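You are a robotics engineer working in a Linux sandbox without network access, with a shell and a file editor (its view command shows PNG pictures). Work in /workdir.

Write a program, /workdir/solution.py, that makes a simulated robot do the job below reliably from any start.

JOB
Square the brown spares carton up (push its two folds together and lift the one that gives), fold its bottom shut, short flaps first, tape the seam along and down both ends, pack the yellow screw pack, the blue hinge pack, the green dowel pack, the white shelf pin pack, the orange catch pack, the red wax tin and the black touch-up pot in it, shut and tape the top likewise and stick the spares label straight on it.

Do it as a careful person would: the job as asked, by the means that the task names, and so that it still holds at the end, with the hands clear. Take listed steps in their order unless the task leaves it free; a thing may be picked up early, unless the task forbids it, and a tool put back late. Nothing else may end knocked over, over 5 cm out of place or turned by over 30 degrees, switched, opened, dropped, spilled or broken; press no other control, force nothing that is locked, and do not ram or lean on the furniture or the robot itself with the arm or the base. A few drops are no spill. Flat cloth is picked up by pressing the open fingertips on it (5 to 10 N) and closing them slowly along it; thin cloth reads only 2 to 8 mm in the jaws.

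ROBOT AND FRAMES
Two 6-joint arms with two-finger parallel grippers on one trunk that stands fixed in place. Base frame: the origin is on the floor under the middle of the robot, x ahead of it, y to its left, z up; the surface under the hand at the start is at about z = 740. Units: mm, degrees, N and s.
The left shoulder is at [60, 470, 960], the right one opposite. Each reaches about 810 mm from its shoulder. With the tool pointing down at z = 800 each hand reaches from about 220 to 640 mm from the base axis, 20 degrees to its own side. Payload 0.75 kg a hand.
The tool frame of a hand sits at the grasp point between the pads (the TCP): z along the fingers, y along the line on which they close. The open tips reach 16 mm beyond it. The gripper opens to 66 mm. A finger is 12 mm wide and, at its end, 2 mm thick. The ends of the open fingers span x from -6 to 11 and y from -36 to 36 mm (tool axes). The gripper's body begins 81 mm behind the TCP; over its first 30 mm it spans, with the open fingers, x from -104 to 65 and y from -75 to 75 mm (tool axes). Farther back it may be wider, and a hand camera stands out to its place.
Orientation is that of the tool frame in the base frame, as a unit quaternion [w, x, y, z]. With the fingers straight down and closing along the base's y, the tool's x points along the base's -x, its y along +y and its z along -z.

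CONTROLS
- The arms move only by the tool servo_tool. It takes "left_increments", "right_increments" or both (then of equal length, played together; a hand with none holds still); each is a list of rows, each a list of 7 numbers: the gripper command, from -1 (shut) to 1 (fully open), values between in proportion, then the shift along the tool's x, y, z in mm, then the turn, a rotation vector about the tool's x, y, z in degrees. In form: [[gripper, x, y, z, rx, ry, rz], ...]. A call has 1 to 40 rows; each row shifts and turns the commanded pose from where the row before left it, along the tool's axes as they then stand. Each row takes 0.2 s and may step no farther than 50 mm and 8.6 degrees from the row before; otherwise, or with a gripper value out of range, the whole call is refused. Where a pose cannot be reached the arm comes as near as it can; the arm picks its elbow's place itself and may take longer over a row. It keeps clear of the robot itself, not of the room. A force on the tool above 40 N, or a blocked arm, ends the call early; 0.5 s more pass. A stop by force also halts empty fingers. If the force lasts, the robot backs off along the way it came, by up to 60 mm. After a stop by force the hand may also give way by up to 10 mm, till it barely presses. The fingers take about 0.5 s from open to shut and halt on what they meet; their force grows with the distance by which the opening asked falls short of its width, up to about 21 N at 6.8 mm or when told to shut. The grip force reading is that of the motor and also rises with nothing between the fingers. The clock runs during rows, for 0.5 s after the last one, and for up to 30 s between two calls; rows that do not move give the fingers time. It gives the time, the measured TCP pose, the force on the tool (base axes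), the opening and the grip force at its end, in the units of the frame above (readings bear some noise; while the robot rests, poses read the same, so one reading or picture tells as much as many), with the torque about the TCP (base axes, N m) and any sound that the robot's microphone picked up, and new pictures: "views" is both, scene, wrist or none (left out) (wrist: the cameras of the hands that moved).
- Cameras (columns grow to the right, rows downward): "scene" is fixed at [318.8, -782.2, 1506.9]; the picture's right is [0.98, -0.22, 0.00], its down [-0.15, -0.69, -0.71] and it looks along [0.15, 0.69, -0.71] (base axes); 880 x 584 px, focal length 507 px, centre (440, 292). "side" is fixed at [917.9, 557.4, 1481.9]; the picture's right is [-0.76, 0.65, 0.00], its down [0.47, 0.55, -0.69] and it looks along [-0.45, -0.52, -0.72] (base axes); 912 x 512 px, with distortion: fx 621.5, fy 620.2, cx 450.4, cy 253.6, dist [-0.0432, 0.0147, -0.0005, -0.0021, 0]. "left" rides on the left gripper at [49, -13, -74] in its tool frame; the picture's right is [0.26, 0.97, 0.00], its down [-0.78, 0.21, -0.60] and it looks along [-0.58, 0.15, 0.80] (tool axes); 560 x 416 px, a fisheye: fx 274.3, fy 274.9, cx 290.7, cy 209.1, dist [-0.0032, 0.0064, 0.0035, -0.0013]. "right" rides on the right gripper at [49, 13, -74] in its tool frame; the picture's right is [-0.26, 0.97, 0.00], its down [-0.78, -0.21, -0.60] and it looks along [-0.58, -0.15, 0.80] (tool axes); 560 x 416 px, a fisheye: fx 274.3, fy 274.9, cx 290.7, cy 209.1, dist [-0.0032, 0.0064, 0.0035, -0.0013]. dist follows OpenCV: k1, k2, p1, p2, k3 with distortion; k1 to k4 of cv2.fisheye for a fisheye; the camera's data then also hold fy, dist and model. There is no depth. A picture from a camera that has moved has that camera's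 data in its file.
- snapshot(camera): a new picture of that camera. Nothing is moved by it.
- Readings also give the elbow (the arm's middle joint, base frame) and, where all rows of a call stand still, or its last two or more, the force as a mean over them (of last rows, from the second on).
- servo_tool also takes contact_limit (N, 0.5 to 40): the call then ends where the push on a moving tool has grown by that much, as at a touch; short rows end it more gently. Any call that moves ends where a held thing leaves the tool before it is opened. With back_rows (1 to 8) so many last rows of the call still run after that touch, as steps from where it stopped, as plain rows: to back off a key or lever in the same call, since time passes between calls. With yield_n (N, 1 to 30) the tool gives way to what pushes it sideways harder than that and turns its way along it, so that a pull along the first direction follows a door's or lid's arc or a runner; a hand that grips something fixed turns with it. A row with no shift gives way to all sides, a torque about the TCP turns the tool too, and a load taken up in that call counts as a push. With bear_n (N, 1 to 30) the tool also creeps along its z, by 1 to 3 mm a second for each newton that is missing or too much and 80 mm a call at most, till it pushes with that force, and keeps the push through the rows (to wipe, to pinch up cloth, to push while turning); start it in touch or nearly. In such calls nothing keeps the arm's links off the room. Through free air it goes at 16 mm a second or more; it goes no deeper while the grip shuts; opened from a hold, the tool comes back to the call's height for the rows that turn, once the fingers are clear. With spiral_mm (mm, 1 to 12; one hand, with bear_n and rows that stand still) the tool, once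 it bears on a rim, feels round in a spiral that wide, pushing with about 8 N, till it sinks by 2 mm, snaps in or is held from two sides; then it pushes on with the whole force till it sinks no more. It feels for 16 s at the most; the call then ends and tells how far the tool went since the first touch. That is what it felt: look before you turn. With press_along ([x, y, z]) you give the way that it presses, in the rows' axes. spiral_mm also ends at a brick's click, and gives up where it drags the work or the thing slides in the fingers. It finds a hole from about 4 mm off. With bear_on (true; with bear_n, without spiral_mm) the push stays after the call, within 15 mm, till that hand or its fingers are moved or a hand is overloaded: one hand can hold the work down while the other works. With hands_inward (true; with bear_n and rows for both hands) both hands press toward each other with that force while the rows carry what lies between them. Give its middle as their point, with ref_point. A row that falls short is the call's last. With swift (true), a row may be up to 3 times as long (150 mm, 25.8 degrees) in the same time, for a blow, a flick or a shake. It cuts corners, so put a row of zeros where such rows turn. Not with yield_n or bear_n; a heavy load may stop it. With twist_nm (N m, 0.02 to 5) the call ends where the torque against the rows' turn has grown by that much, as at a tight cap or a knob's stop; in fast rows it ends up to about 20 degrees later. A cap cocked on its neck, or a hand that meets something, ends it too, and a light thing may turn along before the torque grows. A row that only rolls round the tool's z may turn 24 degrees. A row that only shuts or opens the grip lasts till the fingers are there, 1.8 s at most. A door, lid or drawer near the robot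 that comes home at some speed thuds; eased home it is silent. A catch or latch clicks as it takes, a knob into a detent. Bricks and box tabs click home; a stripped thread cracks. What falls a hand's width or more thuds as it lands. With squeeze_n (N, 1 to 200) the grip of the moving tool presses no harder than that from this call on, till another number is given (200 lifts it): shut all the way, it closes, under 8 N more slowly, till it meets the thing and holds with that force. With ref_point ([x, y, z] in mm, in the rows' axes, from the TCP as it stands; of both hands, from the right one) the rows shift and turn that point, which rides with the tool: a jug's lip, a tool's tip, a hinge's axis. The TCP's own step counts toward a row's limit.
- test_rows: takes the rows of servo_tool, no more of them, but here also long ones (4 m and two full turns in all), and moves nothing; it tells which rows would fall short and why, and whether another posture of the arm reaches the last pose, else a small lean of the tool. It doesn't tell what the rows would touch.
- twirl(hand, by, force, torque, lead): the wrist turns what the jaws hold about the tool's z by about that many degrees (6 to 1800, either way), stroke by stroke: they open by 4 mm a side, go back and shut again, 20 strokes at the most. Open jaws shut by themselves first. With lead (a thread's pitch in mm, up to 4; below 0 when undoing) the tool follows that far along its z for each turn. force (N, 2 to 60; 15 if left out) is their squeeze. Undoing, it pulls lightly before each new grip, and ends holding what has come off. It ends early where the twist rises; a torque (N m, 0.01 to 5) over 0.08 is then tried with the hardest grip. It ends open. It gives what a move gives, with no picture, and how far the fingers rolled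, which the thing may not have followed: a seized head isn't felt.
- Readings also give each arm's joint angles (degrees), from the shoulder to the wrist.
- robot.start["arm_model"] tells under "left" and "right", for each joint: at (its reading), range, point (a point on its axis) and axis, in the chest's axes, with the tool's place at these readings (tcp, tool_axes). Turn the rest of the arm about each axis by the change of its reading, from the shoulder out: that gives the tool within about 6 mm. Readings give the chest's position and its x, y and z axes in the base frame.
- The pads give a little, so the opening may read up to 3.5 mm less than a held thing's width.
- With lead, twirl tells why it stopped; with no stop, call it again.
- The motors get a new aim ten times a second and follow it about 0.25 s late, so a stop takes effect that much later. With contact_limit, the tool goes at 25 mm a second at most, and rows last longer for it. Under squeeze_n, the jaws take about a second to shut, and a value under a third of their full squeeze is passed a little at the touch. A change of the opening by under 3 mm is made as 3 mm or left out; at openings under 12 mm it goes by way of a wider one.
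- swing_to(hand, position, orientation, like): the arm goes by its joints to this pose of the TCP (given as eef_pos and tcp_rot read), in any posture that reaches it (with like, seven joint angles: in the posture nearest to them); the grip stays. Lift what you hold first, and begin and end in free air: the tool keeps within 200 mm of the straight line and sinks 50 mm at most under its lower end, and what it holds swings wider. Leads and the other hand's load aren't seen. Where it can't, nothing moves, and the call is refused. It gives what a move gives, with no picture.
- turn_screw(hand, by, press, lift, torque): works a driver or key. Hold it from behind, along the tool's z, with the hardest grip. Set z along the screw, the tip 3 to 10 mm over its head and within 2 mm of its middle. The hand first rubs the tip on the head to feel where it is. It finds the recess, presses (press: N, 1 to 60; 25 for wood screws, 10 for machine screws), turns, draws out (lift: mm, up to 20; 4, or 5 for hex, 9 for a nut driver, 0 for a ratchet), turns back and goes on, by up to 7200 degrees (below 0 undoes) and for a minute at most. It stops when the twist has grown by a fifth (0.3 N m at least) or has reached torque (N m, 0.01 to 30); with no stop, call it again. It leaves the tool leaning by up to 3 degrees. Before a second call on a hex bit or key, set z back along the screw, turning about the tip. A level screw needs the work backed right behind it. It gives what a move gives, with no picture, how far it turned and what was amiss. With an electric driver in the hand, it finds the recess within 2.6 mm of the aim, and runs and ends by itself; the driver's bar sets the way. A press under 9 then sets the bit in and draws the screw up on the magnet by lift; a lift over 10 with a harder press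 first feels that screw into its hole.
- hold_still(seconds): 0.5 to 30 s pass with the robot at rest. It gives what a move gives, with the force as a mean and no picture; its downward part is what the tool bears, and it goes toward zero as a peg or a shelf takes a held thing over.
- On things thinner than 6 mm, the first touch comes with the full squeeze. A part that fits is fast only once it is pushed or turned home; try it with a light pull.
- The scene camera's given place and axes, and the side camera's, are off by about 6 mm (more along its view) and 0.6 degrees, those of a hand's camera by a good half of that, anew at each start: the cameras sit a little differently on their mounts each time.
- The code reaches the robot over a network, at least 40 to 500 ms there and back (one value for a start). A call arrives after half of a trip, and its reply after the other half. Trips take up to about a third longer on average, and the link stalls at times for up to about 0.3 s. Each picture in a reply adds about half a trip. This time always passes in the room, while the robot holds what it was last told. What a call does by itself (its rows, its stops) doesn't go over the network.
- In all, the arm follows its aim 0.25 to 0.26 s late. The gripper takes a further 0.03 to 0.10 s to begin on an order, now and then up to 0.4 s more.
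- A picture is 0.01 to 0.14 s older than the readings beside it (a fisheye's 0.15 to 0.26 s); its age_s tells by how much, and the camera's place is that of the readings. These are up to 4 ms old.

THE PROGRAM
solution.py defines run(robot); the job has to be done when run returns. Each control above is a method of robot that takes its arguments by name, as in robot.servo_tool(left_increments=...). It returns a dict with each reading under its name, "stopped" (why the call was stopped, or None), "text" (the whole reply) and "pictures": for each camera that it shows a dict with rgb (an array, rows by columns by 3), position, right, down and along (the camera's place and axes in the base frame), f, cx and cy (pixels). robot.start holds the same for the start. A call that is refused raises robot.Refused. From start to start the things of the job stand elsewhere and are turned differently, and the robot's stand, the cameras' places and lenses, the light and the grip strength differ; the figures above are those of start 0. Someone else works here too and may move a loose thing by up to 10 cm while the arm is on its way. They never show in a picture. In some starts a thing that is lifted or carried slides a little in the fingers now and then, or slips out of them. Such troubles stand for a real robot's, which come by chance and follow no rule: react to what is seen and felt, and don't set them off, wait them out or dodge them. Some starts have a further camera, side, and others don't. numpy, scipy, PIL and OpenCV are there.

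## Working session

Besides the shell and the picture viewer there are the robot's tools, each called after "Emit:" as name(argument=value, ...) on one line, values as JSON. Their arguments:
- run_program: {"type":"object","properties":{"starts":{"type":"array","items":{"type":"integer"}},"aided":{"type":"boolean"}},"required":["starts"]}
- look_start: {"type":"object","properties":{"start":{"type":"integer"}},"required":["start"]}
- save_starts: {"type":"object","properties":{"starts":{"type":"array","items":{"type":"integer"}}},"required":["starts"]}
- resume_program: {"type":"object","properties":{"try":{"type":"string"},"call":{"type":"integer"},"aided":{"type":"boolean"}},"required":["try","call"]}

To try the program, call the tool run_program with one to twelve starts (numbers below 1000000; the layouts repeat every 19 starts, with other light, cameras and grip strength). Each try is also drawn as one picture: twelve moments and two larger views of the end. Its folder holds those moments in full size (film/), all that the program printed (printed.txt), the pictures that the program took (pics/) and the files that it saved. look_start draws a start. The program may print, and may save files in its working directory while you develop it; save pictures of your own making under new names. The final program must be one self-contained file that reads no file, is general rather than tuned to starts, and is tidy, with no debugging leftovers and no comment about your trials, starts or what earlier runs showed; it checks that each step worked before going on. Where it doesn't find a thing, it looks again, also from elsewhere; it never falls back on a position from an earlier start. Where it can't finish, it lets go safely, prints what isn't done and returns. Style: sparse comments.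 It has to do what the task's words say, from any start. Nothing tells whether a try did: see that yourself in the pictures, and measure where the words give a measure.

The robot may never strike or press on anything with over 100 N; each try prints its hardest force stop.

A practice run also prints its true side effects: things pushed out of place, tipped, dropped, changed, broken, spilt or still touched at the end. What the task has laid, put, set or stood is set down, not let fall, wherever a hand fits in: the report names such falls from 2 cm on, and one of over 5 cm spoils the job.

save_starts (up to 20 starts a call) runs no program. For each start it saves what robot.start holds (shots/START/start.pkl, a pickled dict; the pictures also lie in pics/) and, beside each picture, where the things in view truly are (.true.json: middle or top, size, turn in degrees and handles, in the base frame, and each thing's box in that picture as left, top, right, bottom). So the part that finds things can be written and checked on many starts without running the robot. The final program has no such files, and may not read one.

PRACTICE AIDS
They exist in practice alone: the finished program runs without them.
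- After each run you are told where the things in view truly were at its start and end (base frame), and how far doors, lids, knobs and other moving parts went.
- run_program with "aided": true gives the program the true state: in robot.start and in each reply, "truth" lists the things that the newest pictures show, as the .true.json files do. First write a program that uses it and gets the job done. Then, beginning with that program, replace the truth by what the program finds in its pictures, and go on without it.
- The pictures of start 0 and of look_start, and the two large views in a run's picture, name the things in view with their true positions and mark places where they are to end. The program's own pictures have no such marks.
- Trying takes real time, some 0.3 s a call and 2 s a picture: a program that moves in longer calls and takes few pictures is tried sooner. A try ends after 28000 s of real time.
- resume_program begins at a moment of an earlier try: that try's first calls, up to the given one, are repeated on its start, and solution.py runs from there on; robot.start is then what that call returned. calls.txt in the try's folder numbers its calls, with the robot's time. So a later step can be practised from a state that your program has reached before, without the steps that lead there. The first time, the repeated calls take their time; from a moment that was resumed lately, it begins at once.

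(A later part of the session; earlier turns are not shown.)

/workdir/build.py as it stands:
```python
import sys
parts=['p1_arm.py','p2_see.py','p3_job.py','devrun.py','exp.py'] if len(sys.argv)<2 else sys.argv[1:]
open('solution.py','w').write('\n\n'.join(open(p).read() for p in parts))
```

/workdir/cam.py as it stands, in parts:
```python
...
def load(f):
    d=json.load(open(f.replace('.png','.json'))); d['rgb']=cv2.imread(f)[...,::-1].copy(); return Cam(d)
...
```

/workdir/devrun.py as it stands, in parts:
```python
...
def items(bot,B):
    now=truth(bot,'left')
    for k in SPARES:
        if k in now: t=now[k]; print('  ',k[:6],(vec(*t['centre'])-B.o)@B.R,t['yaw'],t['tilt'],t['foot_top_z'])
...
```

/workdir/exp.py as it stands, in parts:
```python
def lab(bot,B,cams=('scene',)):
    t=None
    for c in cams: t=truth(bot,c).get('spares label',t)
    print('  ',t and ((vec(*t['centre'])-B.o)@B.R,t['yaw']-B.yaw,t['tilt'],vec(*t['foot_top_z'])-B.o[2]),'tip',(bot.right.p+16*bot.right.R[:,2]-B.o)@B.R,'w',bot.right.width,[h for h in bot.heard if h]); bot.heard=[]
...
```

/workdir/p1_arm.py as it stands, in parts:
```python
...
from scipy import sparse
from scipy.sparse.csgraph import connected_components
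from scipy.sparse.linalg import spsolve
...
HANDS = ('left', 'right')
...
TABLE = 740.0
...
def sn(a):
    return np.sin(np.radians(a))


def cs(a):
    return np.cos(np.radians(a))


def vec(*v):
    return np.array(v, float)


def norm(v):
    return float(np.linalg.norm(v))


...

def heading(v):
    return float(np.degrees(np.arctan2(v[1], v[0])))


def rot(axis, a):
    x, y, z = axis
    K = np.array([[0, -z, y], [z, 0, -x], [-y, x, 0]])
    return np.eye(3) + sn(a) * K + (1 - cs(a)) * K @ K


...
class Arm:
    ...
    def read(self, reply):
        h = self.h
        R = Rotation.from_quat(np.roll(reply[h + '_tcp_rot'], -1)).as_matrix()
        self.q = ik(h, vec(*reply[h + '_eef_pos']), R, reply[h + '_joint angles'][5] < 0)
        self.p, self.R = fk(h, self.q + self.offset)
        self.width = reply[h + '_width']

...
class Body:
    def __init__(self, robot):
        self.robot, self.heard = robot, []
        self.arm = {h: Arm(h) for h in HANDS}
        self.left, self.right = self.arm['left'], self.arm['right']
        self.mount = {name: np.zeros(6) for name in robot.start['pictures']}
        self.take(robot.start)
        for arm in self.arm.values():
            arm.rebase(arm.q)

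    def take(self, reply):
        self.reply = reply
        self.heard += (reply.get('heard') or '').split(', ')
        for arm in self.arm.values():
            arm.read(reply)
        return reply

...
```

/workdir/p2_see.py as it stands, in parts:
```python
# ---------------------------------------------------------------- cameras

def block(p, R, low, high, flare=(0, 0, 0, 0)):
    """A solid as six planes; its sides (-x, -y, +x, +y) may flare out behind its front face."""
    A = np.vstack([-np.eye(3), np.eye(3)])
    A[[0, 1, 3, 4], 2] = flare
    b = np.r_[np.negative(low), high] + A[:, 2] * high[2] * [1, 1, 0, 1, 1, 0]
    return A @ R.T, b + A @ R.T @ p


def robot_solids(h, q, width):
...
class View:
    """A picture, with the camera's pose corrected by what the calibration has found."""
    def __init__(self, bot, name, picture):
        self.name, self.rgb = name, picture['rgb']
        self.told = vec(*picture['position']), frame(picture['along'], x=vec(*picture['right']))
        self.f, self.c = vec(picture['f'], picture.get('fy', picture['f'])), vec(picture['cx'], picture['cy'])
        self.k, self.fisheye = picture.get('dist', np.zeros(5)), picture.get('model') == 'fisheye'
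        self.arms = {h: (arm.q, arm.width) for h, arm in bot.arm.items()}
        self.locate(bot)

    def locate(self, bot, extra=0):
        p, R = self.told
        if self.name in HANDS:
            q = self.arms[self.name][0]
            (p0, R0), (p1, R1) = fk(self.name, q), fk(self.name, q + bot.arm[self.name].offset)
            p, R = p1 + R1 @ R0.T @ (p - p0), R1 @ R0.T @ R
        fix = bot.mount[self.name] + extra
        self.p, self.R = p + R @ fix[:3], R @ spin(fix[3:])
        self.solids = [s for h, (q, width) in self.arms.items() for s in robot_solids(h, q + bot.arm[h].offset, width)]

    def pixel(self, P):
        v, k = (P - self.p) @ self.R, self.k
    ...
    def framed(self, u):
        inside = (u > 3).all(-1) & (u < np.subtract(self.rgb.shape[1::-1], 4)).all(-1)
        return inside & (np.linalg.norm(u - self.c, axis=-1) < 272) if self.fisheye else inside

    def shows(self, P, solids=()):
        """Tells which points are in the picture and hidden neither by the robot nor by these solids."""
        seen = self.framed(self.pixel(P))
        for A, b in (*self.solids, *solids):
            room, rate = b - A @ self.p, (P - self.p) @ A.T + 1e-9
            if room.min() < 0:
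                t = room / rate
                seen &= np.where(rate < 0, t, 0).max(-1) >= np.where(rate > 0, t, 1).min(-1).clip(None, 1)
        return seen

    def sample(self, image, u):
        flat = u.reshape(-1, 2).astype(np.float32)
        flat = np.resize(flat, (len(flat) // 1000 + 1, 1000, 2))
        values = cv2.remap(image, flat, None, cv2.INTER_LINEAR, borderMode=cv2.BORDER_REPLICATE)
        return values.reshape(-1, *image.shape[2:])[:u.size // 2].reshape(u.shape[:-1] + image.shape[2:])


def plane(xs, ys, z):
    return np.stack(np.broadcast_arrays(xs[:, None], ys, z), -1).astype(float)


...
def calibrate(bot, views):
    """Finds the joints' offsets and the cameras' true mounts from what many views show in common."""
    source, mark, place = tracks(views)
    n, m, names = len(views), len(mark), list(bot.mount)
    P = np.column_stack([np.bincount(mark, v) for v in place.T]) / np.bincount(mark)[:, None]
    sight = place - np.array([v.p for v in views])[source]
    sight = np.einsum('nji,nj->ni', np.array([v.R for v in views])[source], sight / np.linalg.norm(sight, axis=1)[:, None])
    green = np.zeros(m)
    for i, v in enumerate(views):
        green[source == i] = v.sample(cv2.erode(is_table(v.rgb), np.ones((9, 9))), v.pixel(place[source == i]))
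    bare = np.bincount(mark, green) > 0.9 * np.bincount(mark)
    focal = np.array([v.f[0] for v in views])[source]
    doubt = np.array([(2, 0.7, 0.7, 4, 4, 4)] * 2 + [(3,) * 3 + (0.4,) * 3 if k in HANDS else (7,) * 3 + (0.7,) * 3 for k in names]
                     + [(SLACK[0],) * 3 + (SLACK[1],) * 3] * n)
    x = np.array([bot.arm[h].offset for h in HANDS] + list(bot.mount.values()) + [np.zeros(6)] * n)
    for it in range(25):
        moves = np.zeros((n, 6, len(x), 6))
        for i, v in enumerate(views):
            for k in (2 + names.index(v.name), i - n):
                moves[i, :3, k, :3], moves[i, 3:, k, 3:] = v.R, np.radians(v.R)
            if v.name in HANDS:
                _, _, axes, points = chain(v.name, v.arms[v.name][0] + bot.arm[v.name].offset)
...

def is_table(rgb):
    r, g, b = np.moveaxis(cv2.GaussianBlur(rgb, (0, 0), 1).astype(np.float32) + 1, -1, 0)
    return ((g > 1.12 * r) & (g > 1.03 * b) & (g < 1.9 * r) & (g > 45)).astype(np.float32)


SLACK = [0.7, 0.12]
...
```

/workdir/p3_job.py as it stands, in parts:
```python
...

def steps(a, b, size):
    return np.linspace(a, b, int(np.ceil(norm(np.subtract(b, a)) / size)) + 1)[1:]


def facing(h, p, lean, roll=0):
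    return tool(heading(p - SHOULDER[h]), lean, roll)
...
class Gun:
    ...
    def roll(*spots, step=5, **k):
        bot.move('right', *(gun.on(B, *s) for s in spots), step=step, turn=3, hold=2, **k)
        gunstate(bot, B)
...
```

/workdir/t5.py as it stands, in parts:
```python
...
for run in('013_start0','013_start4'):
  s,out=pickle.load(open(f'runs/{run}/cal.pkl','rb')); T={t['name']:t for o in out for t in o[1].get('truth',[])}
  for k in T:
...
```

```bash
cd /workdir; python - <<'E'
s=open('p2_see.py').read()
s=s.replace('''        self.arms = {h: (arm.q, arm.width) for h, arm in bot.arm.items()}
        self.locate(bot)
''','''        self.arms = {h: (arm.q, arm.width) for h, arm in bot.arm.items()}
        self.locate(bot)
        self.balance(bot.gain[name])

    def balance(self, gain):
        image = cv2.GaussianBlur(self.rgb * np.float32(gain), (0, 0), 0.6)
        self.hsv = cv2.cvtColor(image, cv2.COLOR_RGB2HSV)
        self.tones = cv2.transform(np.log(image + 25), np.array([[0.3, 0.5, 0.2], [1.5, -1.5, 0], [0, -1.5, 1.5]]))

    def colour(self, *names):
        h, s, v = np.moveaxis(self.hsv, -1, 0)
        return np.any([((h - h0) % 360 <= h1 - h0) & (s0 <= s) & (s <= s1) & (v0 <= v) & (v <= v1)
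                       for h0, h1, s0, s1, v0, v1 in map(COLOURS.get, names)], 0).astype(np.float32)
''')
s=s.replace("np.where(rate > 0, t, 1).min(-1).clip(None, 1)","np.where(rate > 0, t, 1).min(-1).clip(None, 0.995)")
s=s.replace("cv2.erode(is_table(v.rgb), np.ones((9, 9)))","cv2.erode(v.colour('table'), np.ones((9, 9)))")
s=s.replace("[(3,) * 3 + (0.4,) * 3 if k in HANDS else (7,) * 3 + (0.7,) * 3 for k in names]","[vec(5, 5, 9, 0.6, 0.6, 0.6) * (0.55 if k in HANDS else 1) for k in names]").replace("(SLACK[0],) * 3 + (SLACK[1],) * 3","(0.5, 0.5, 0.5, 0.08, 0.08, 0.08)")
s=s[:s.index("def is_table(")]
s=s.replace("# ---------------------------------------------------------------- cameras\n","""# ---------------------------------------------------------------- cameras

TABLE_RGB = vec(106, 136, 118)
# ranges of hue, saturation and brightness, once the table has been balanced to its own colour
COLOURS = {'table': (95, 180, 0.1, 0.4, 45, 230), 'card': (22, 45, 0.22, 0.57, 50, 999), 'tape': (26, 44, 0.57, 1, 70, 999),
           'yellow': (45, 66, 0.35, 1, 90, 999), 'orange': (11, 28, 0.52, 1, 110, 999), 'red': (-20, 11, 0.35, 1, 70, 999),
           'green': (110, 155, 0.42, 1, 60, 999), 'blue': (200, 240, 0.35, 1, 70, 999), 'white': (0, 360, 0, 0.17, 135, 999),
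           'black': (0, 360, 0, 1, 0, 68), 'robot': (0, 360, 0, 0.25, 0, 95)}

""")
s+='''def balance(bot, views):
    table = plane(np.arange(310, 680, 5), np.arange(-500, 500, 5), TABLE)
    for name in bot.gain:
        own = [v for v in views if v.name == name]
        green = np.vstack([v.sample(v.rgb, u)[v.sample(v.colour('table'), u) > 0.99] for v in own for u in [v.pixel(table[v.shows(table)])]])
        if len(green) > 100:
            bot.gain[name] = TABLE_RGB / np.median(green, 0)
        for v in own:
            v.balance(bot.gain[name])


# ---------------------------------------------------------------- finding things

class Shape:
    """How a thing should look: short pieces of its edges, coloured spots on its faces, and solids that hide them."""

    def __init__(self, p, R, size):
        self.p, self.R, self.size = p, R, size
        self.edges, self.spots, self.solids = np.zeros((0, 2, 3)), {}, []

    def line(self, *corners):
        at = np.vstack([corners[0], *(steps(a, b, self.size) for a, b in zip(corners, corners[1:]))]) @ self.R.T + self.p
        self.edges = np.vstack([self.edges, np.stack([at[:-1], at[1:]], 1)])

    def paint(self, colour, spots):
        self.spots[colour] = np.vstack([*self.spots.get(colour, []), np.reshape(spots, (-1, 3)) @ self.R.T + self.p])

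    def frame(self, o, e, f, colour=None):
        """A rectangle about o with the half sides e and f."""
        self.line(o - e - f, o + e - f, o + e + f, o - e + f, o - e - f)
        if colour:
            s, t = (np.linspace(-1, 1, 2 * int(norm(d) / self.size + 1.5) + 1)[1::2] for d in (e, f))
            self.paint(colour, o + s[:, None, None] * e + t[:, None] * f)

    def panel(self, o, e, f, colour):
        self.frame(o, e, f, colour)
        half = vec(norm(e) - 0.5, norm(f) - 0.5, 0.1)
        self.solids.append(block(self.p + self.R @ o, self.R @ frame(np.cross(e, f), x=e), -half, half))

    def box(self, o, half, colour, top=None):
        for i, s in ((0, 1), (0, -1), (1, 1), (1, -1), (2, 1)):
            n, e, f = np.roll(np.diag(half), -i, 0)
            self.panel(o + s * n, e, f, top if i == 2 else colour)

    def drum(self, o, radius, height, colour, top=None):
        """An upright cylinder below the point o."""
        around = np.array([rot(Z, a)[0] for a in np.arange(0, 361, 20)])
        self.line(*o + radius * around)
        if top:
            self.paint(top, o + radius * np.vstack([0.75 * around[::2], 0.4 * around[::3]]))
        if height:
            self.line(*o + radius * around - height * Z)
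            self.paint(colour, [o + radius * around - k * height * Z for k in (0.3, 0.7)])
            A = np.vstack([around, Z, -Z]) @ self.R.T
            self.solids.append((A, A @ (self.p + self.R @ o) + np.r_[np.full(len(around), radius - 1), 0, height]))


def search(model, x, views, shift, turn):
    """Slides and turns the shape over the table to where its colours agree best with the pictures."""
    x, size = vec(*x), max(4, shift / 12)
    grid = plane(*[np.arange(-shift, shift + 1, size)] * 2, 0).reshape(-1, 1, 3)
    colours = list(model(x).spots)
    maps = [{c: cv2.blur(np.maximum(v.colour(*c.split()), 0.5 * v.colour('robot')), (3, 3)) for c in colours} for v in views]
    best = (-1,)
    for yaw in np.linspace(-turn, turn, 1 + 2 * int(np.ceil(turn / 6))):
        shape, score, count = model(np.r_[x[:2], x[2] + yaw, x[3:]]), np.zeros(len(grid)), 1e-9
        for v, seen in zip(views, maps):
            for c, P in shape.spots.items():
                P = P[v.shows(P, shape.solids, shift < 50)]
                u = v.pixel(P + grid)
                weight = 1e5 / max(norm(shape.p - v.p), 350) ** 2
                score, count = score + weight * np.where(v.framed(u), v.sample(seen[c], u), 0.5).sum(1), count + weight * len(P)
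        score = score / count - 0.01 * (np.linalg.norm(grid[:, 0], axis=1) / shift + abs(yaw) / (turn + 1))
        best = max(best, (score.max(), *grid[score.argmax(), 0, :2], yaw))
    x[:3] += best[1:]
    return (x, best[0]) if size == 4 else search(model, x, views, 1.5 * size, min(turn, 6))


def ridges(view, u, normal, offsets, colours):
    """Strength of the edges along each normal, where one side has one of these colours."""
    at = u[:, None] + offsets[:, None] * normal[:, None]
    along, side = normal[:, None, ::-1] * (1.5, -1.5), normal[:, None] * 0.8
    slope = np.linalg.norm(sum(view.sample(view.tones, at + side + k * along) - view.sample(view.tones, at - side + k * along)
                               for k in (-1, 0, 1)), axis=-1) / 3
    own, robot = view.colour(*colours), view.colour('robot') * ('black' not in colours)
    fits = np.maximum(view.sample(own, at + 3 * side), view.sample(own, at - 3 * side))
    clear = 1 - np.maximum(view.sample(robot, at + 4 * side), view.sample(robot, at - 4 * side))
    peak = (slope == maximum_filter1d(slope, 7)) & (slope > 0.04) & view.framed(at)
    return peak * fits * clear * slope / (slope + 0.1)


def fit(model, x, spread, views):
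    """Moves the shape's parameters till its edges lie on the pictures' edges; also gives the share that do."""
    x, start, free = vec(*x), vec(*x), np.flatnonzero(spread)
    spread = vec(*spread)[free]
    for width, blur in ((18, 1.8), (9, 1.2), (5, 0.8)):
        shape, offsets, J, S = model(x), np.arange(-width, width, 1 / 3), [], []
        middle = shape.edges.mean(1)
        moved = np.array([model(x + 0.01 * e).edges.mean(1) for e in np.eye(len(x))[free]])
        for v in views:
            seen = v.shows(middle, shape.solids)
            u, normal = v.pixel(middle[seen]), np.diff(v.pixel(shape.edges[seen]), axis=1)[:, 0, ::-1] * (1, -1)
            length = np.linalg.norm(normal, axis=1)[:, None]
            normal /= length
            J.append(((v.pixel(moved[:, seen]) - u) * normal).sum(-1).T / 0.01)
            S.append(ridges(v, u, normal, offsets, ' '.join(shape.spots).split()) * np.minimum(length / 3, 1))
        J, S, dx = np.vstack(J), np.vstack(S), np.zeros(len(free))
        soft = np.pad(gaussian_filter1d(S, 3 * blur), ((0, 0), (1, 1)))
        for k in [*range(len(free))] * 2 * (width > 5):
            tries = np.linspace(-1, 1, 61) * spread[k] * width / 18
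            cells = ((J @ dx)[:, None] + J[:, k, None] * (tries - dx[k]) + width) * 3 + 1.5
            score = np.take_along_axis(soft, cells.clip(0, soft.shape[1] - 1).astype(int), 1).sum(0)
            dx[k] = tries[(score - 1e-3 * np.abs(tries) / spread[k]).argmax()]
        for _ in range(12):
            near = S * np.exp(-0.5 * ((offsets - (J @ dx)[:, None]) / blur) ** 2)
            weight, found = near.max(1), offsets[near.argmax(1)]
            dx = np.linalg.solve(J.T * weight @ J + np.diag(4 / spread ** 2), J.T @ (weight * found) + (start - x)[free] * 4 / spread ** 2)
        x[free] += dx
    DBG.update(n=len(weight), sd=np.sqrt(np.diag(np.linalg.inv(J.T * weight @ J + np.diag(4 / spread ** 2)))))
    return x, (weight > 0.15).sum() / (len(weight) + 10)


DBG = {}
'''
s=s.replace("    def shows(self, P, solids=()):","    def shows(self, P, solids=(), now=True):").replace('''        seen = self.framed(self.pixel(P))
        for A, b in (*self.solids, *solids):''','''        seen = self.framed(self.pixel(P)) | (not now)
        for A, b in (*self.solids * now, *solids):''')
open('p2_see.py','w').write(s)
s=open('p1_arm.py').read()
s=s.replace("from scipy.sparse.csgraph","from scipy.ndimage import gaussian_filter1d, maximum_filter1d\nfrom scipy.sparse.csgraph")
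s=s.replace("        self.take(robot.start)\n","        self.gain = {name: np.ones(3) for name in self.mount}\n        self.take(robot.start)\n")
s=s.replace("def heading(v):","def steps(a, b, size):\n    return np.linspace(a, b, int(np.ceil(norm(np.subtract(b, a)) / size - 1e-3)) + 1)[1:]\n\n\ndef heading(v):")
open('p1_arm.py','w').write(s)
s=open('p3_job.py').read()
s=s.replace("def steps(a, b, size):\n    return np.linspace(a, b, int(np.ceil(norm(np.subtract(b, a)) / size)) + 1)[1:]\n\n\n","")
open('p3_job.py','w').write(s)
E
cat > p2b_shapes.py <<'E'
# ---------------------------------------------------------------- the things

LONG, WIDE, HIGH_WALL, FLAP, CARD = 122.0, 87.0, 101.0, 87.0, 3.5  # half sizes between mid-planes; wall, flap, thickness
RIM = {'bottom': TABLE + 186.5, 'top': TABLE + 103}  # height of the long flaps' creases with that end up
BOARD, FLOOR, FEEDER, HANDLE = TABLE + 9, TABLE + 7.5, TABLE + 84, TABLE + 38
# size, and the size of the white label on top
SPARES = {'yellow screw pack': ((72, 48, 35), (63, 36)), 'blue hinge pack': ((76, 44, 26), (67, 33)),
          'green dowel pack': ((68, 45, 40), (60, 33)), 'white shelf pin pack': ((56, 40, 30), (49, 30)),
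          'orange catch pack': ((64, 40, 28), (57, 29)), 'red wax tin': ((52, 52, 24), (45, 45)),
          'black touch-up pot': ((42, 42, 40), (34, 34))}


def flat_shape(x):
    """The folded carton, placed by the middle of the wall that lies on the table."""
    shape = Shape(vec(x[0], x[1], TABLE), rot(Z, x[2]), 10)
    for s in (-1, 1):
        shape.line(vec(47, 50 * s, 12), vec(47, 133.5 * s, 12), vec(-118, 133.5 * s, 8), vec(-118, 50 * s, 8))
        shape.line(vec(51, 50 * s, 13), vec(51, 137.5 * s, 13), vec(286, 137.5 * s, 12), vec(286, 50 * s, 12))
    shape.line(vec(-121, -47, 6), vec(-121, 47, 6))
    shape.line(vec(289, -47, 11), vec(289, 47, 11))
    shape.paint('card', plane(np.linspace(-112, 280, 17), np.linspace(-127, 127, 11), 11))
    return shape


def carton_shape(x, end, lying=False):
    """The carton with that end up, or toward the robot: x holds the pose, the shear and that end's four flap angles."""
    shear, flaps = x[3], x[4:]
    if lying:
        shape = Shape(vec(x[0], x[1], TABLE + CARD / 2 + WIDE * sn(shear)) - rot(Z, x[2])[:, 1] * HIGH_WALL / 2, rot(Z, x[2]) @ rot(X, 90), 12)
    else:
        shape = Shape(vec(x[0], x[1], RIM[end]), rot(Z, x[2]), 12)
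    across = vec(cs(shear), sn(shear), 0)
    sides = [(s * LONG * X, across, s * np.cross(across, Z), WIDE, 4) for s in (-1, 1)] + [(s * WIDE * across, X, s * Y, LONG, 0) for s in (-1, 1)]
    for (middle, along, out, half, drop), angle in zip(sides, flaps):
        wall = middle + out * CARD / 2
        depth = HIGH_WALL + (2 if end == 'top' else -drop)
        shape.panel(wall - Z * (depth + drop) / 2, along * (half + CARD / 2), Z * (depth - drop) / 2, 'card tape')
        up = (Z * cs(angle) - out * sn(angle)) * FLAP / 2
        shape.panel(middle - Z * drop + up, along * (half - 4), up, 'card tape')
        if end == 'bottom':
            shape.panel(wall - Z * (depth + FLAP / 2 - 0.75), along * (half - 4), Z * (FLAP / 2 - 0.75), 'card tape')
    return shape


def spare_shape(x, name):
    """One of the spares standing upright: x holds its pose and the height of its foot."""
    (length, width, height), label = SPARES[name]
    shape, colour = Shape(vec(x[0], x[1], x[3]), rot(Z, x[2]), 6), name.split()[0]
    if length == width:
        shape.drum(Z * height, length / 2, height, colour)
        shape.drum(Z * height, label[0] / 2, 0, None, 'white')
    else:
        shape.box(Z * height / 2, vec(length, width, height) / 2, colour)
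        shape.frame(Z * height, X * label[0] / 2, Y * label[1] / 2, 'white')
    return shape


def label_shape(x):
    shape = Shape(vec(x[0], x[1], x[3]), rot(Z, x[2]), 6)
    shape.frame(0 * Z, 57 * X, 38 * Y, 'white')
    return shape


def gun_shape(p, R, g=(131, 29, 29, 36, 54, 235.5, -29, 29, 12, 10, 1, 0, 64, 11.5, 14)):
    shape = Shape(p, R, 8)
    shape.drum(vec(*g[:3]), g[3], 0, None, 'red')
    shape.drum(vec(*g[:3]), g[4], 48, 'tape')
    shape.drum(vec(*g[5:8]), g[8], 0, None, 'black')
    shape.box(vec(*g[9:12]), vec(*g[12:15]), 'red', 'red')
    return shape
E
sed -i "s/'p2_see.py',/'p2_see.py','p2b_shapes.py',/" build.py
cat > vt.py <<'E'
"vision test helpers"
import pickle,time,sys,glob,os
for _f in ('p1_arm.py','p2_see.py','p2b_shapes.py'): exec(compile(open(_f).read(),_f,'exec'))
np.set_printoptions(precision=1,suppress=True,linewidth=200)
class Rb: pass
def draw(v,shape,W=400,pad=25):
    E=shape.edges; seen=v.shows(E.mean(1),shape.solids); u=v.pixel(E)
    if seen.sum()<3: lo,hi=np.zeros(2,int),np.array(v.rgb.shape[1::-1])
    else:
        lo,hi=u[seen].reshape(-1,2).min(0)-pad,u[seen].reshape(-1,2).max(0)+pad; c=(lo+hi)/2; r=max((hi-lo)[0],(hi-lo)[1]*4/3)/2; lo,hi=c-[r,r*.75],c+[r,r*.75]
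    s=W/(hi[0]-lo[0]); im=cv2.warpAffine((255*(v.rgb[...,::-1]/255.)**0.8).astype(np.uint8),np.array([[s,0,-s*lo[0]],[0,s,-s*lo[1]]]),(W,W*3//4),flags=cv2.INTER_CUBIC)
    for a in (u[seen].mean(1)-lo)*s: cv2.circle(im,(int(a[0]*8),int(a[1]*8)),9,(255,255,0),-1,cv2.LINE_AA,3)
    return im
def sheet(ims,cols,lab=None):
    for i,im in enumerate(ims):
        if lab: cv2.putText(im,str(lab[i]),(3,14),0,0.45,(0,255,255),1)
    while len(ims)%cols: ims.append(ims[0]*0)
    cv2.imwrite('v/a.png',np.vstack([np.hstack(ims[i:i+cols]) for i in range(0,len(ims),cols)]))
def old(run):
    s,out=pickle.load(open(f'runs/{run}/cal.pkl','rb')); r=Rb(); r.start=s; bot=Body(r); views=[View(bot,k,s['pictures'][k]) for k in('scene','side')]
    for o in out: bot.take(o[1]); views.append(View(bot,o[0],o[2]))
    balance(bot,views); calibrate(bot,views)
    for v in views: v.locate(bot)
    return bot,views,{t['name']:t for o in out for t in o[1].get('truth',[])}
def best(views,p,k): return sorted([v for v in views if v.shows(p[None])[0]],key=lambda v:norm(v.p-p))[:k]
E
cat > t6.py <<'E'
exec(open('vt.py').read())
ims=[]
for run in('013_start0','013_start4'):
    bot,views,T=old(run); pickle.dump((views,T),open(f'v/{run}.pkl','wb')); print(bot.gain)
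    c=T['brown spares carton']; tr=vec(*c['centre'][:2],c['yaw']); vs=best(views,vec(430,-60,750),40)[::10]
    t=time.time(); x,sc=search(flat_shape,(430,40,-90),vs,100,20); t1=time.time(); y,q=fit(flat_shape,x,(10,10,5),vs); print('flat',x-tr,sc,y-tr,q,DBG['n'],t1-t,time.time()-t1); ims.append(draw(vs[1],flat_shape(y)))
    for name in SPARES:
        c=T[name]; tr=vec(*c['centre'][:2],c['yaw'],BOARD); vs=best(views,vec(*c['centre']),9)[2::6]; m=lambda x:spare_shape(x,name)
        t=time.time(); x,sc=search(m,(440,320,-90,BOARD),vs,220,90*('pack' in name)); y,q=fit(m,x,(6,6,8*('pack' in name),0),vs); print(name,x-tr,'%.2f'%sc,y-tr,'%.2f'%q,DBG['n'],'%.1fs'%(time.time()-t)); ims.append(draw(vs[0],m(y)))
    c=T['spares label']; tr=vec(*c['centre'][:2],c['yaw']+90,FEEDER); vs=best(views,vec(*c['centre']),9)[2::6]
    x,sc=search(label_shape,(480,-500,0,FEEDER),vs,130,30); y,q=fit(label_shape,x,(6,6,8,0),vs); print('label',x-tr,sc,y-tr,q); ims.append(draw(vs[0],label_shape(y)))
    c=T['red carton tape gun']; H=vec(*c['handles'][0]); vs=best(views,vec(*c['centre']),24)[::2]
    g,q=fit(lambda g:gun_shape(H,rot(Z,c['yaw']),g),gun_shape.__defaults__[0],[3]*12+[0]*3,vs); print('gun',g,q); ims.append(draw(vs[2],gun_shape(H,rot(Z,c['yaw']),g)))
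sheet(ims,5)
E
python t6.py
```

```text
{'scene': array([0.9, 0.9, 0.9]), 'right': array([0.9, 1. , 1. ]), 'left': array([0.9, 1. , 0.9]), 'side': array([1., 1., 1.])}
flat [-0.5  2.8  0. ] 0.9963982568632476 [1.7 0.6 0.2] 0.9344262295081968 234 0.36365365982055664 0.07027173042297363
yellow screw pack [ 36.2 126.5  19.    0. ] 0.75 [ 26.3 120.9  17.4   0. ] 0.10 95 0.4s
blue hinge pack [-129.5 -149.2    2.     0. ] 0.53 [-134.  -153.9   -2.5    0. ] 0.12 172 0.4s
green dowel pack [ 4.8 -0.5  4.   0. ] 0.68 [-0.4  3.8 -0.8  0. ] 0.63 192 0.4s
white shelf pin pack [6.5 0.2 5.  0. ] 0.78 [ 1.   1.5 -0.4  0. ] 0.58 249 0.4s
orange catch pack [ 2.2  3.2 -3.   0. ] 0.78 [ 0.6  2.6 -0.4  0. ] 0.69 217 0.3s
red wax tin [  2.8   1.8 -19.    0. ] 0.86 [  0.8   3.2 -19.    0. ] 0.76 141 0.1s
black touch-up pot [ -79.8 -216.5  -19.     0. ] -0.00 [ -79.8 -216.5  -19.     0. ] 0.00 0 0.1s
label [ 0.4 -2.3  0.   0. ] 0.9825598541867141 [3.6 0.5 0.9 0. ] 0.8378378378378378
gun [134.6  28.7  23.9  37.5  54.6 238.2 -30.4  29.3  12.   10.5  -0.1   0.4  64.   11.5  14. ] 0.7439500390320063
{'scene': array([1.1, 1.1, 1. ]), 'right': array([1.2, 1.1, 1.1]), 'left': array([1. , 1. , 0.9]), 'side': array([1.2, 1.1, 1.1])}
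flat [ 0.8 -6.2  1. ] 0.995899737375821 [-1.4 -1.  -0.4] 0.8885350318471338 304 0.4421699047088623 0.0924382209777832
yellow screw pack [211.2 -60.2 -12.    0. ] -0.00 [211.2 -60.2 -12.    0. ] 0.00 0 0.3s
blue hinge pack [ 0.2  1.8 -5.   0. ] 0.90 [-0.3  1.4 -0.5  0. ] 0.81 150 0.3s
green dowel pack [-1.2 -1.8 -9.   0. ] 0.61 [-4.  -3.1 -8.   0. ] 0.40 259 0.4s
white shelf pin pack [-91.8  -1.2 -20.    0. ] 0.71 [-91.3  -7.3 -25.3   0. ] 0.35 269 0.4s
orange catch pack [-2.8 -1.5  2.   0. ] 0.67 [-1.3 -0.3 -0.9  0. ] 0.80 168 0.4s
red wax tin [ 1.2  2.2 -8.   0. ] 0.85 [ 0.5 -0.1 -8.   0. ] 0.72 122 0.1s
black touch-up pot [-265.2   -5.5   -8.     0. ] -0.00 [-265.2   -5.5   -8.     0. ] 0.00 0 0.1s
label [-0.8 -2.6  4.   0. ] 0.9968955490534854 [-2.6 -0.8 -0.6  0. ] 0.7777777777777778
gun [128.   25.9  25.3  38.   54.6 234.2 -32.2  29.8  11.9   5.3  -1.3  -1.9  64.   11.5  14. ] 0.7275300778485492
```

View /workdir/v/a.png

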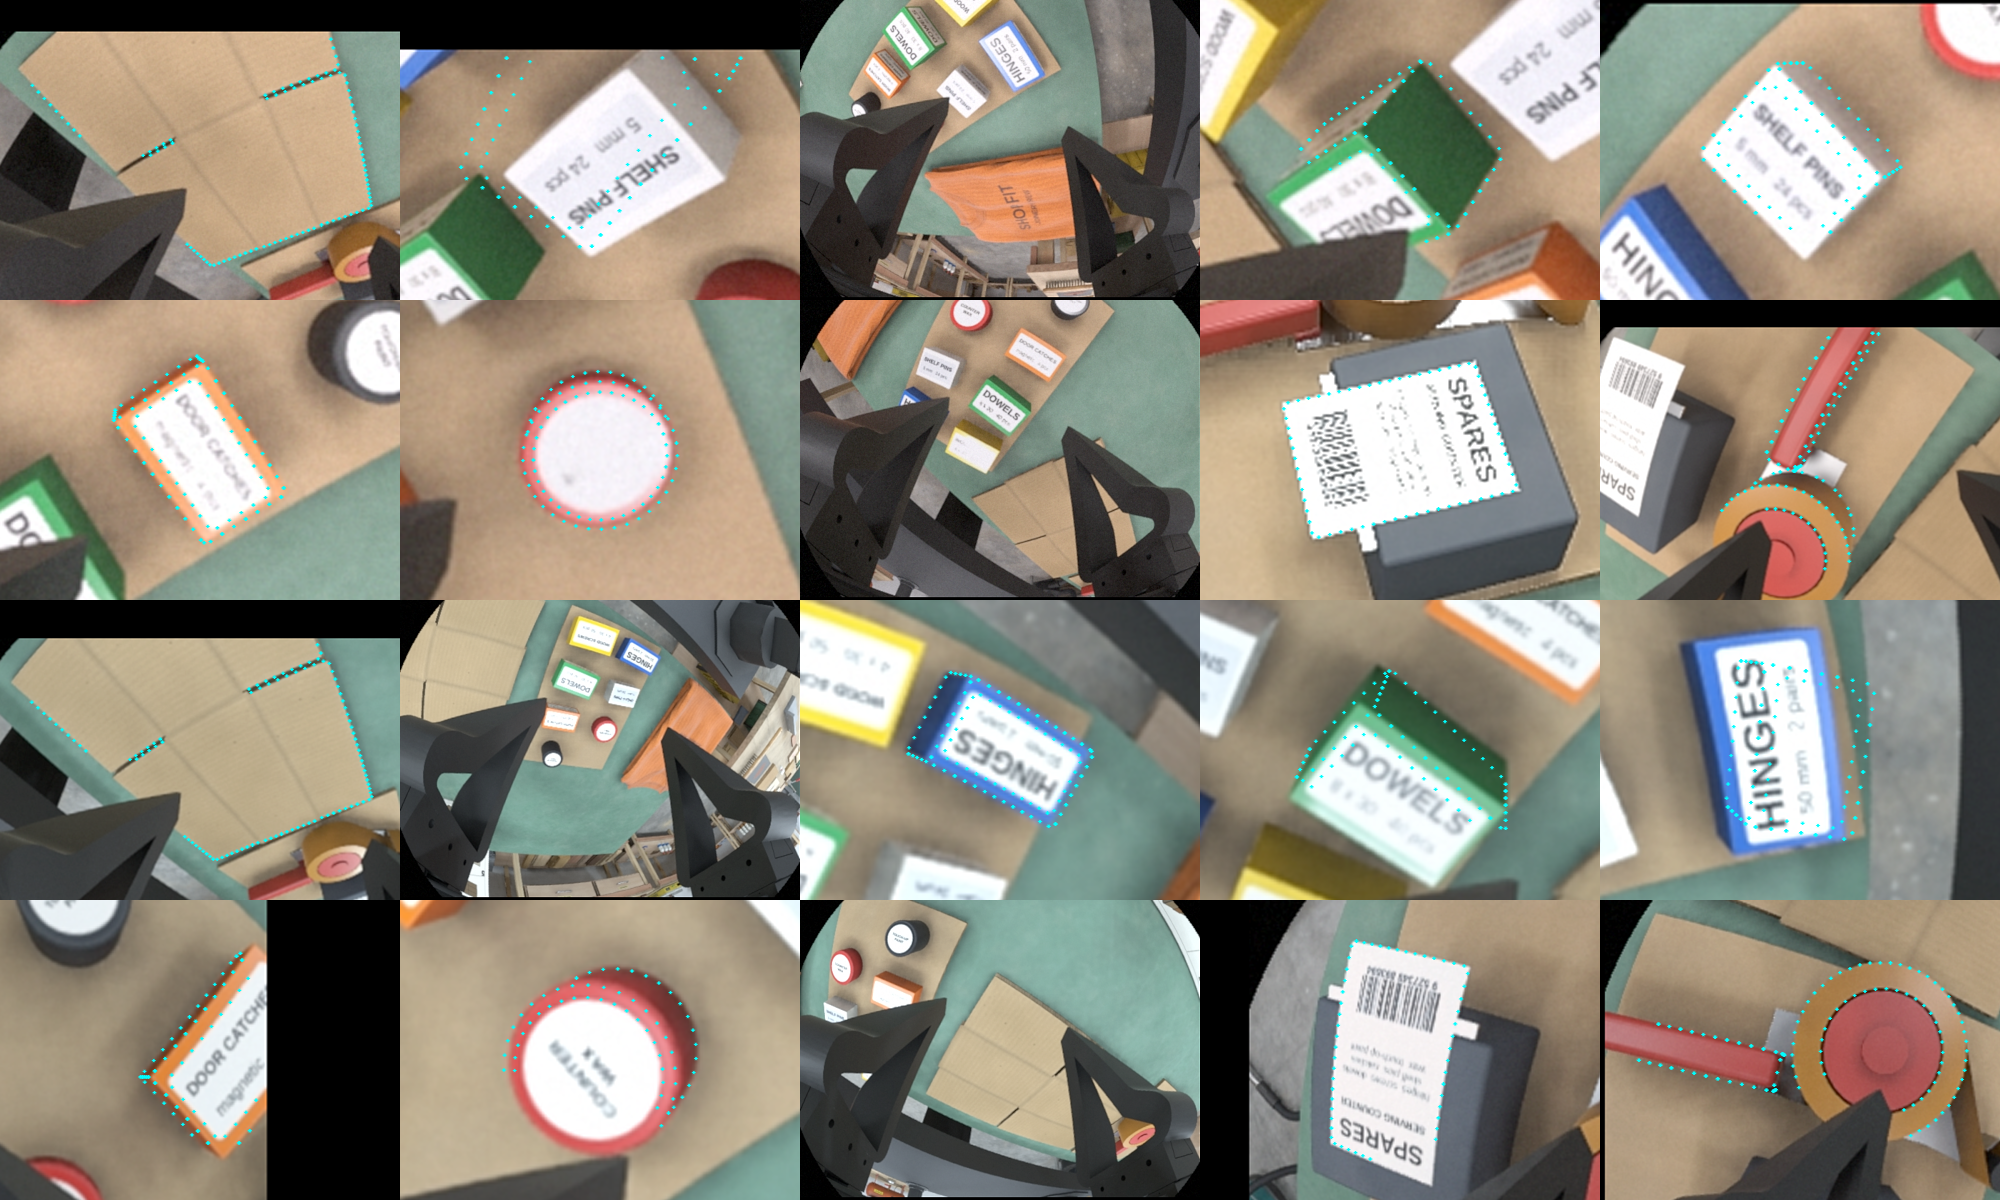

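```bash
cd /workdir; cat > t7.py <<'E'
exec(open('vt.py').read())
for run in('013_start0','013_start4'):
    bot,views,T=old(run); x=DBG['x']; print((x[:6]*10).round()/10,'extra',x[8:].std(0)*10,np.percentile(DBG['error'],[50,90]),DBG['bare'].sum())
    for name,m,z,k in (('spares label',label_shape,FEEDER,90),('blue hinge pack',lambda x:spare_shape(x,'blue hinge pack'),BOARD,0),('red wax tin',lambda x:spare_shape(x,'red wax tin'),BOARD,0)):
        c=T[name]; tr=vec(*c['centre'][:2],c['yaw']+k,z); print(name,end=' ')
        for v in best(views,vec(*c['centre']),12):
            y,q=fit(m,tr,(6,6,4*('tin' not in name),0),[v]); print('%s%d(%.1f %.1f)'%(v.name[0],(DBG['source']==views.index(v)).sum(),*(y-tr)[:2]) if q>0.5 else '-',end=' ')
        print()
E
python t7.py
```

```text
[[-0.2  0.1 -0.1  1.2  0.1  2.2]
 [ 1.6  0.1 -0.  -3.8 -1.6 -2.6]
 [ 4.3  1.2 -2.8  0.1  0.1 -0.7]
 [ 3.9  0.3  3.8 -0.1  0.1 -0. ]
 [ 0.6  0.  -3.5  0.   0.   0. ]
 [ 1.3  2.8  0.6 -0.  -0.3 -0.2]] extra [1.5 1.1 1.5 0.2 0.2 0.2] [0.2 1.2] 41
spares label r12(4.4 2.2) - s43(3.6 0.5) s122(3.9 1.4) 
blue hinge pack l49(1.2 1.6) l35(0.3 2.1) l73(0.9 1.3) l64(1.2 1.9) l110(1.5 1.0) l82(0.6 2.2) l128(1.5 1.9) l90(1.2 2.0) l121(0.2 4.8) l9(0.2 1.8) s122(1.2 2.5) 
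red wax tin - l54(1.5 1.9) l87(0.7 3.6) l99(1.6 2.0) l64(-0.8 2.9) l72(-1.2 3.1) l82(-0.3 2.5) l128(0.7 2.1) l121(0.9 2.4) r57(0.1 4.2) - s122(-0.7 1.7) 
[[-0.5  0.   0.2  1.1 -0.3 -2. ]
 [ 0.   0.1 -0.2 -0.1  0.9 -3. ]
 [ 1.6  2.2  2.  -0.1  0.   0.4]
 [ 0.8  1.6 -7.8  0.2  0.1  0. ]
 [ 1.8 -0.7 -1.7 -0.  -0.2 -0.2]
 [-2.5  3.9 -4.9 -0.4  0.5  0. ]] extra [1.1 1.1 1.4 0.1 0.1 0.1] [0.2 1.1] 40
spares label - - r27(-2.6 -0.8) r51(-0.7 -0.5) s166(-3.9 -2.5) 
blue hinge pack l51(-0.4 -0.6) l116(-0.7 0.1) l56(-0.3 1.2) l146(-0.3 3.3) s166(1.4 -0.2) 
red wax tin l22(-2.1 0.9) l47(-0.5 -2.0) l27(0.4 0.1) l51(0.1 0.0) l114(-0.6 -0.0) l11(0.1 -0.3) l30(-0.9 -1.2) l32(-1.5 -0.9) l48(0.6 -0.4) l116(-0.6 0.0) l9(-1.4 -0.4) l176(-0.1 0.0) 
```

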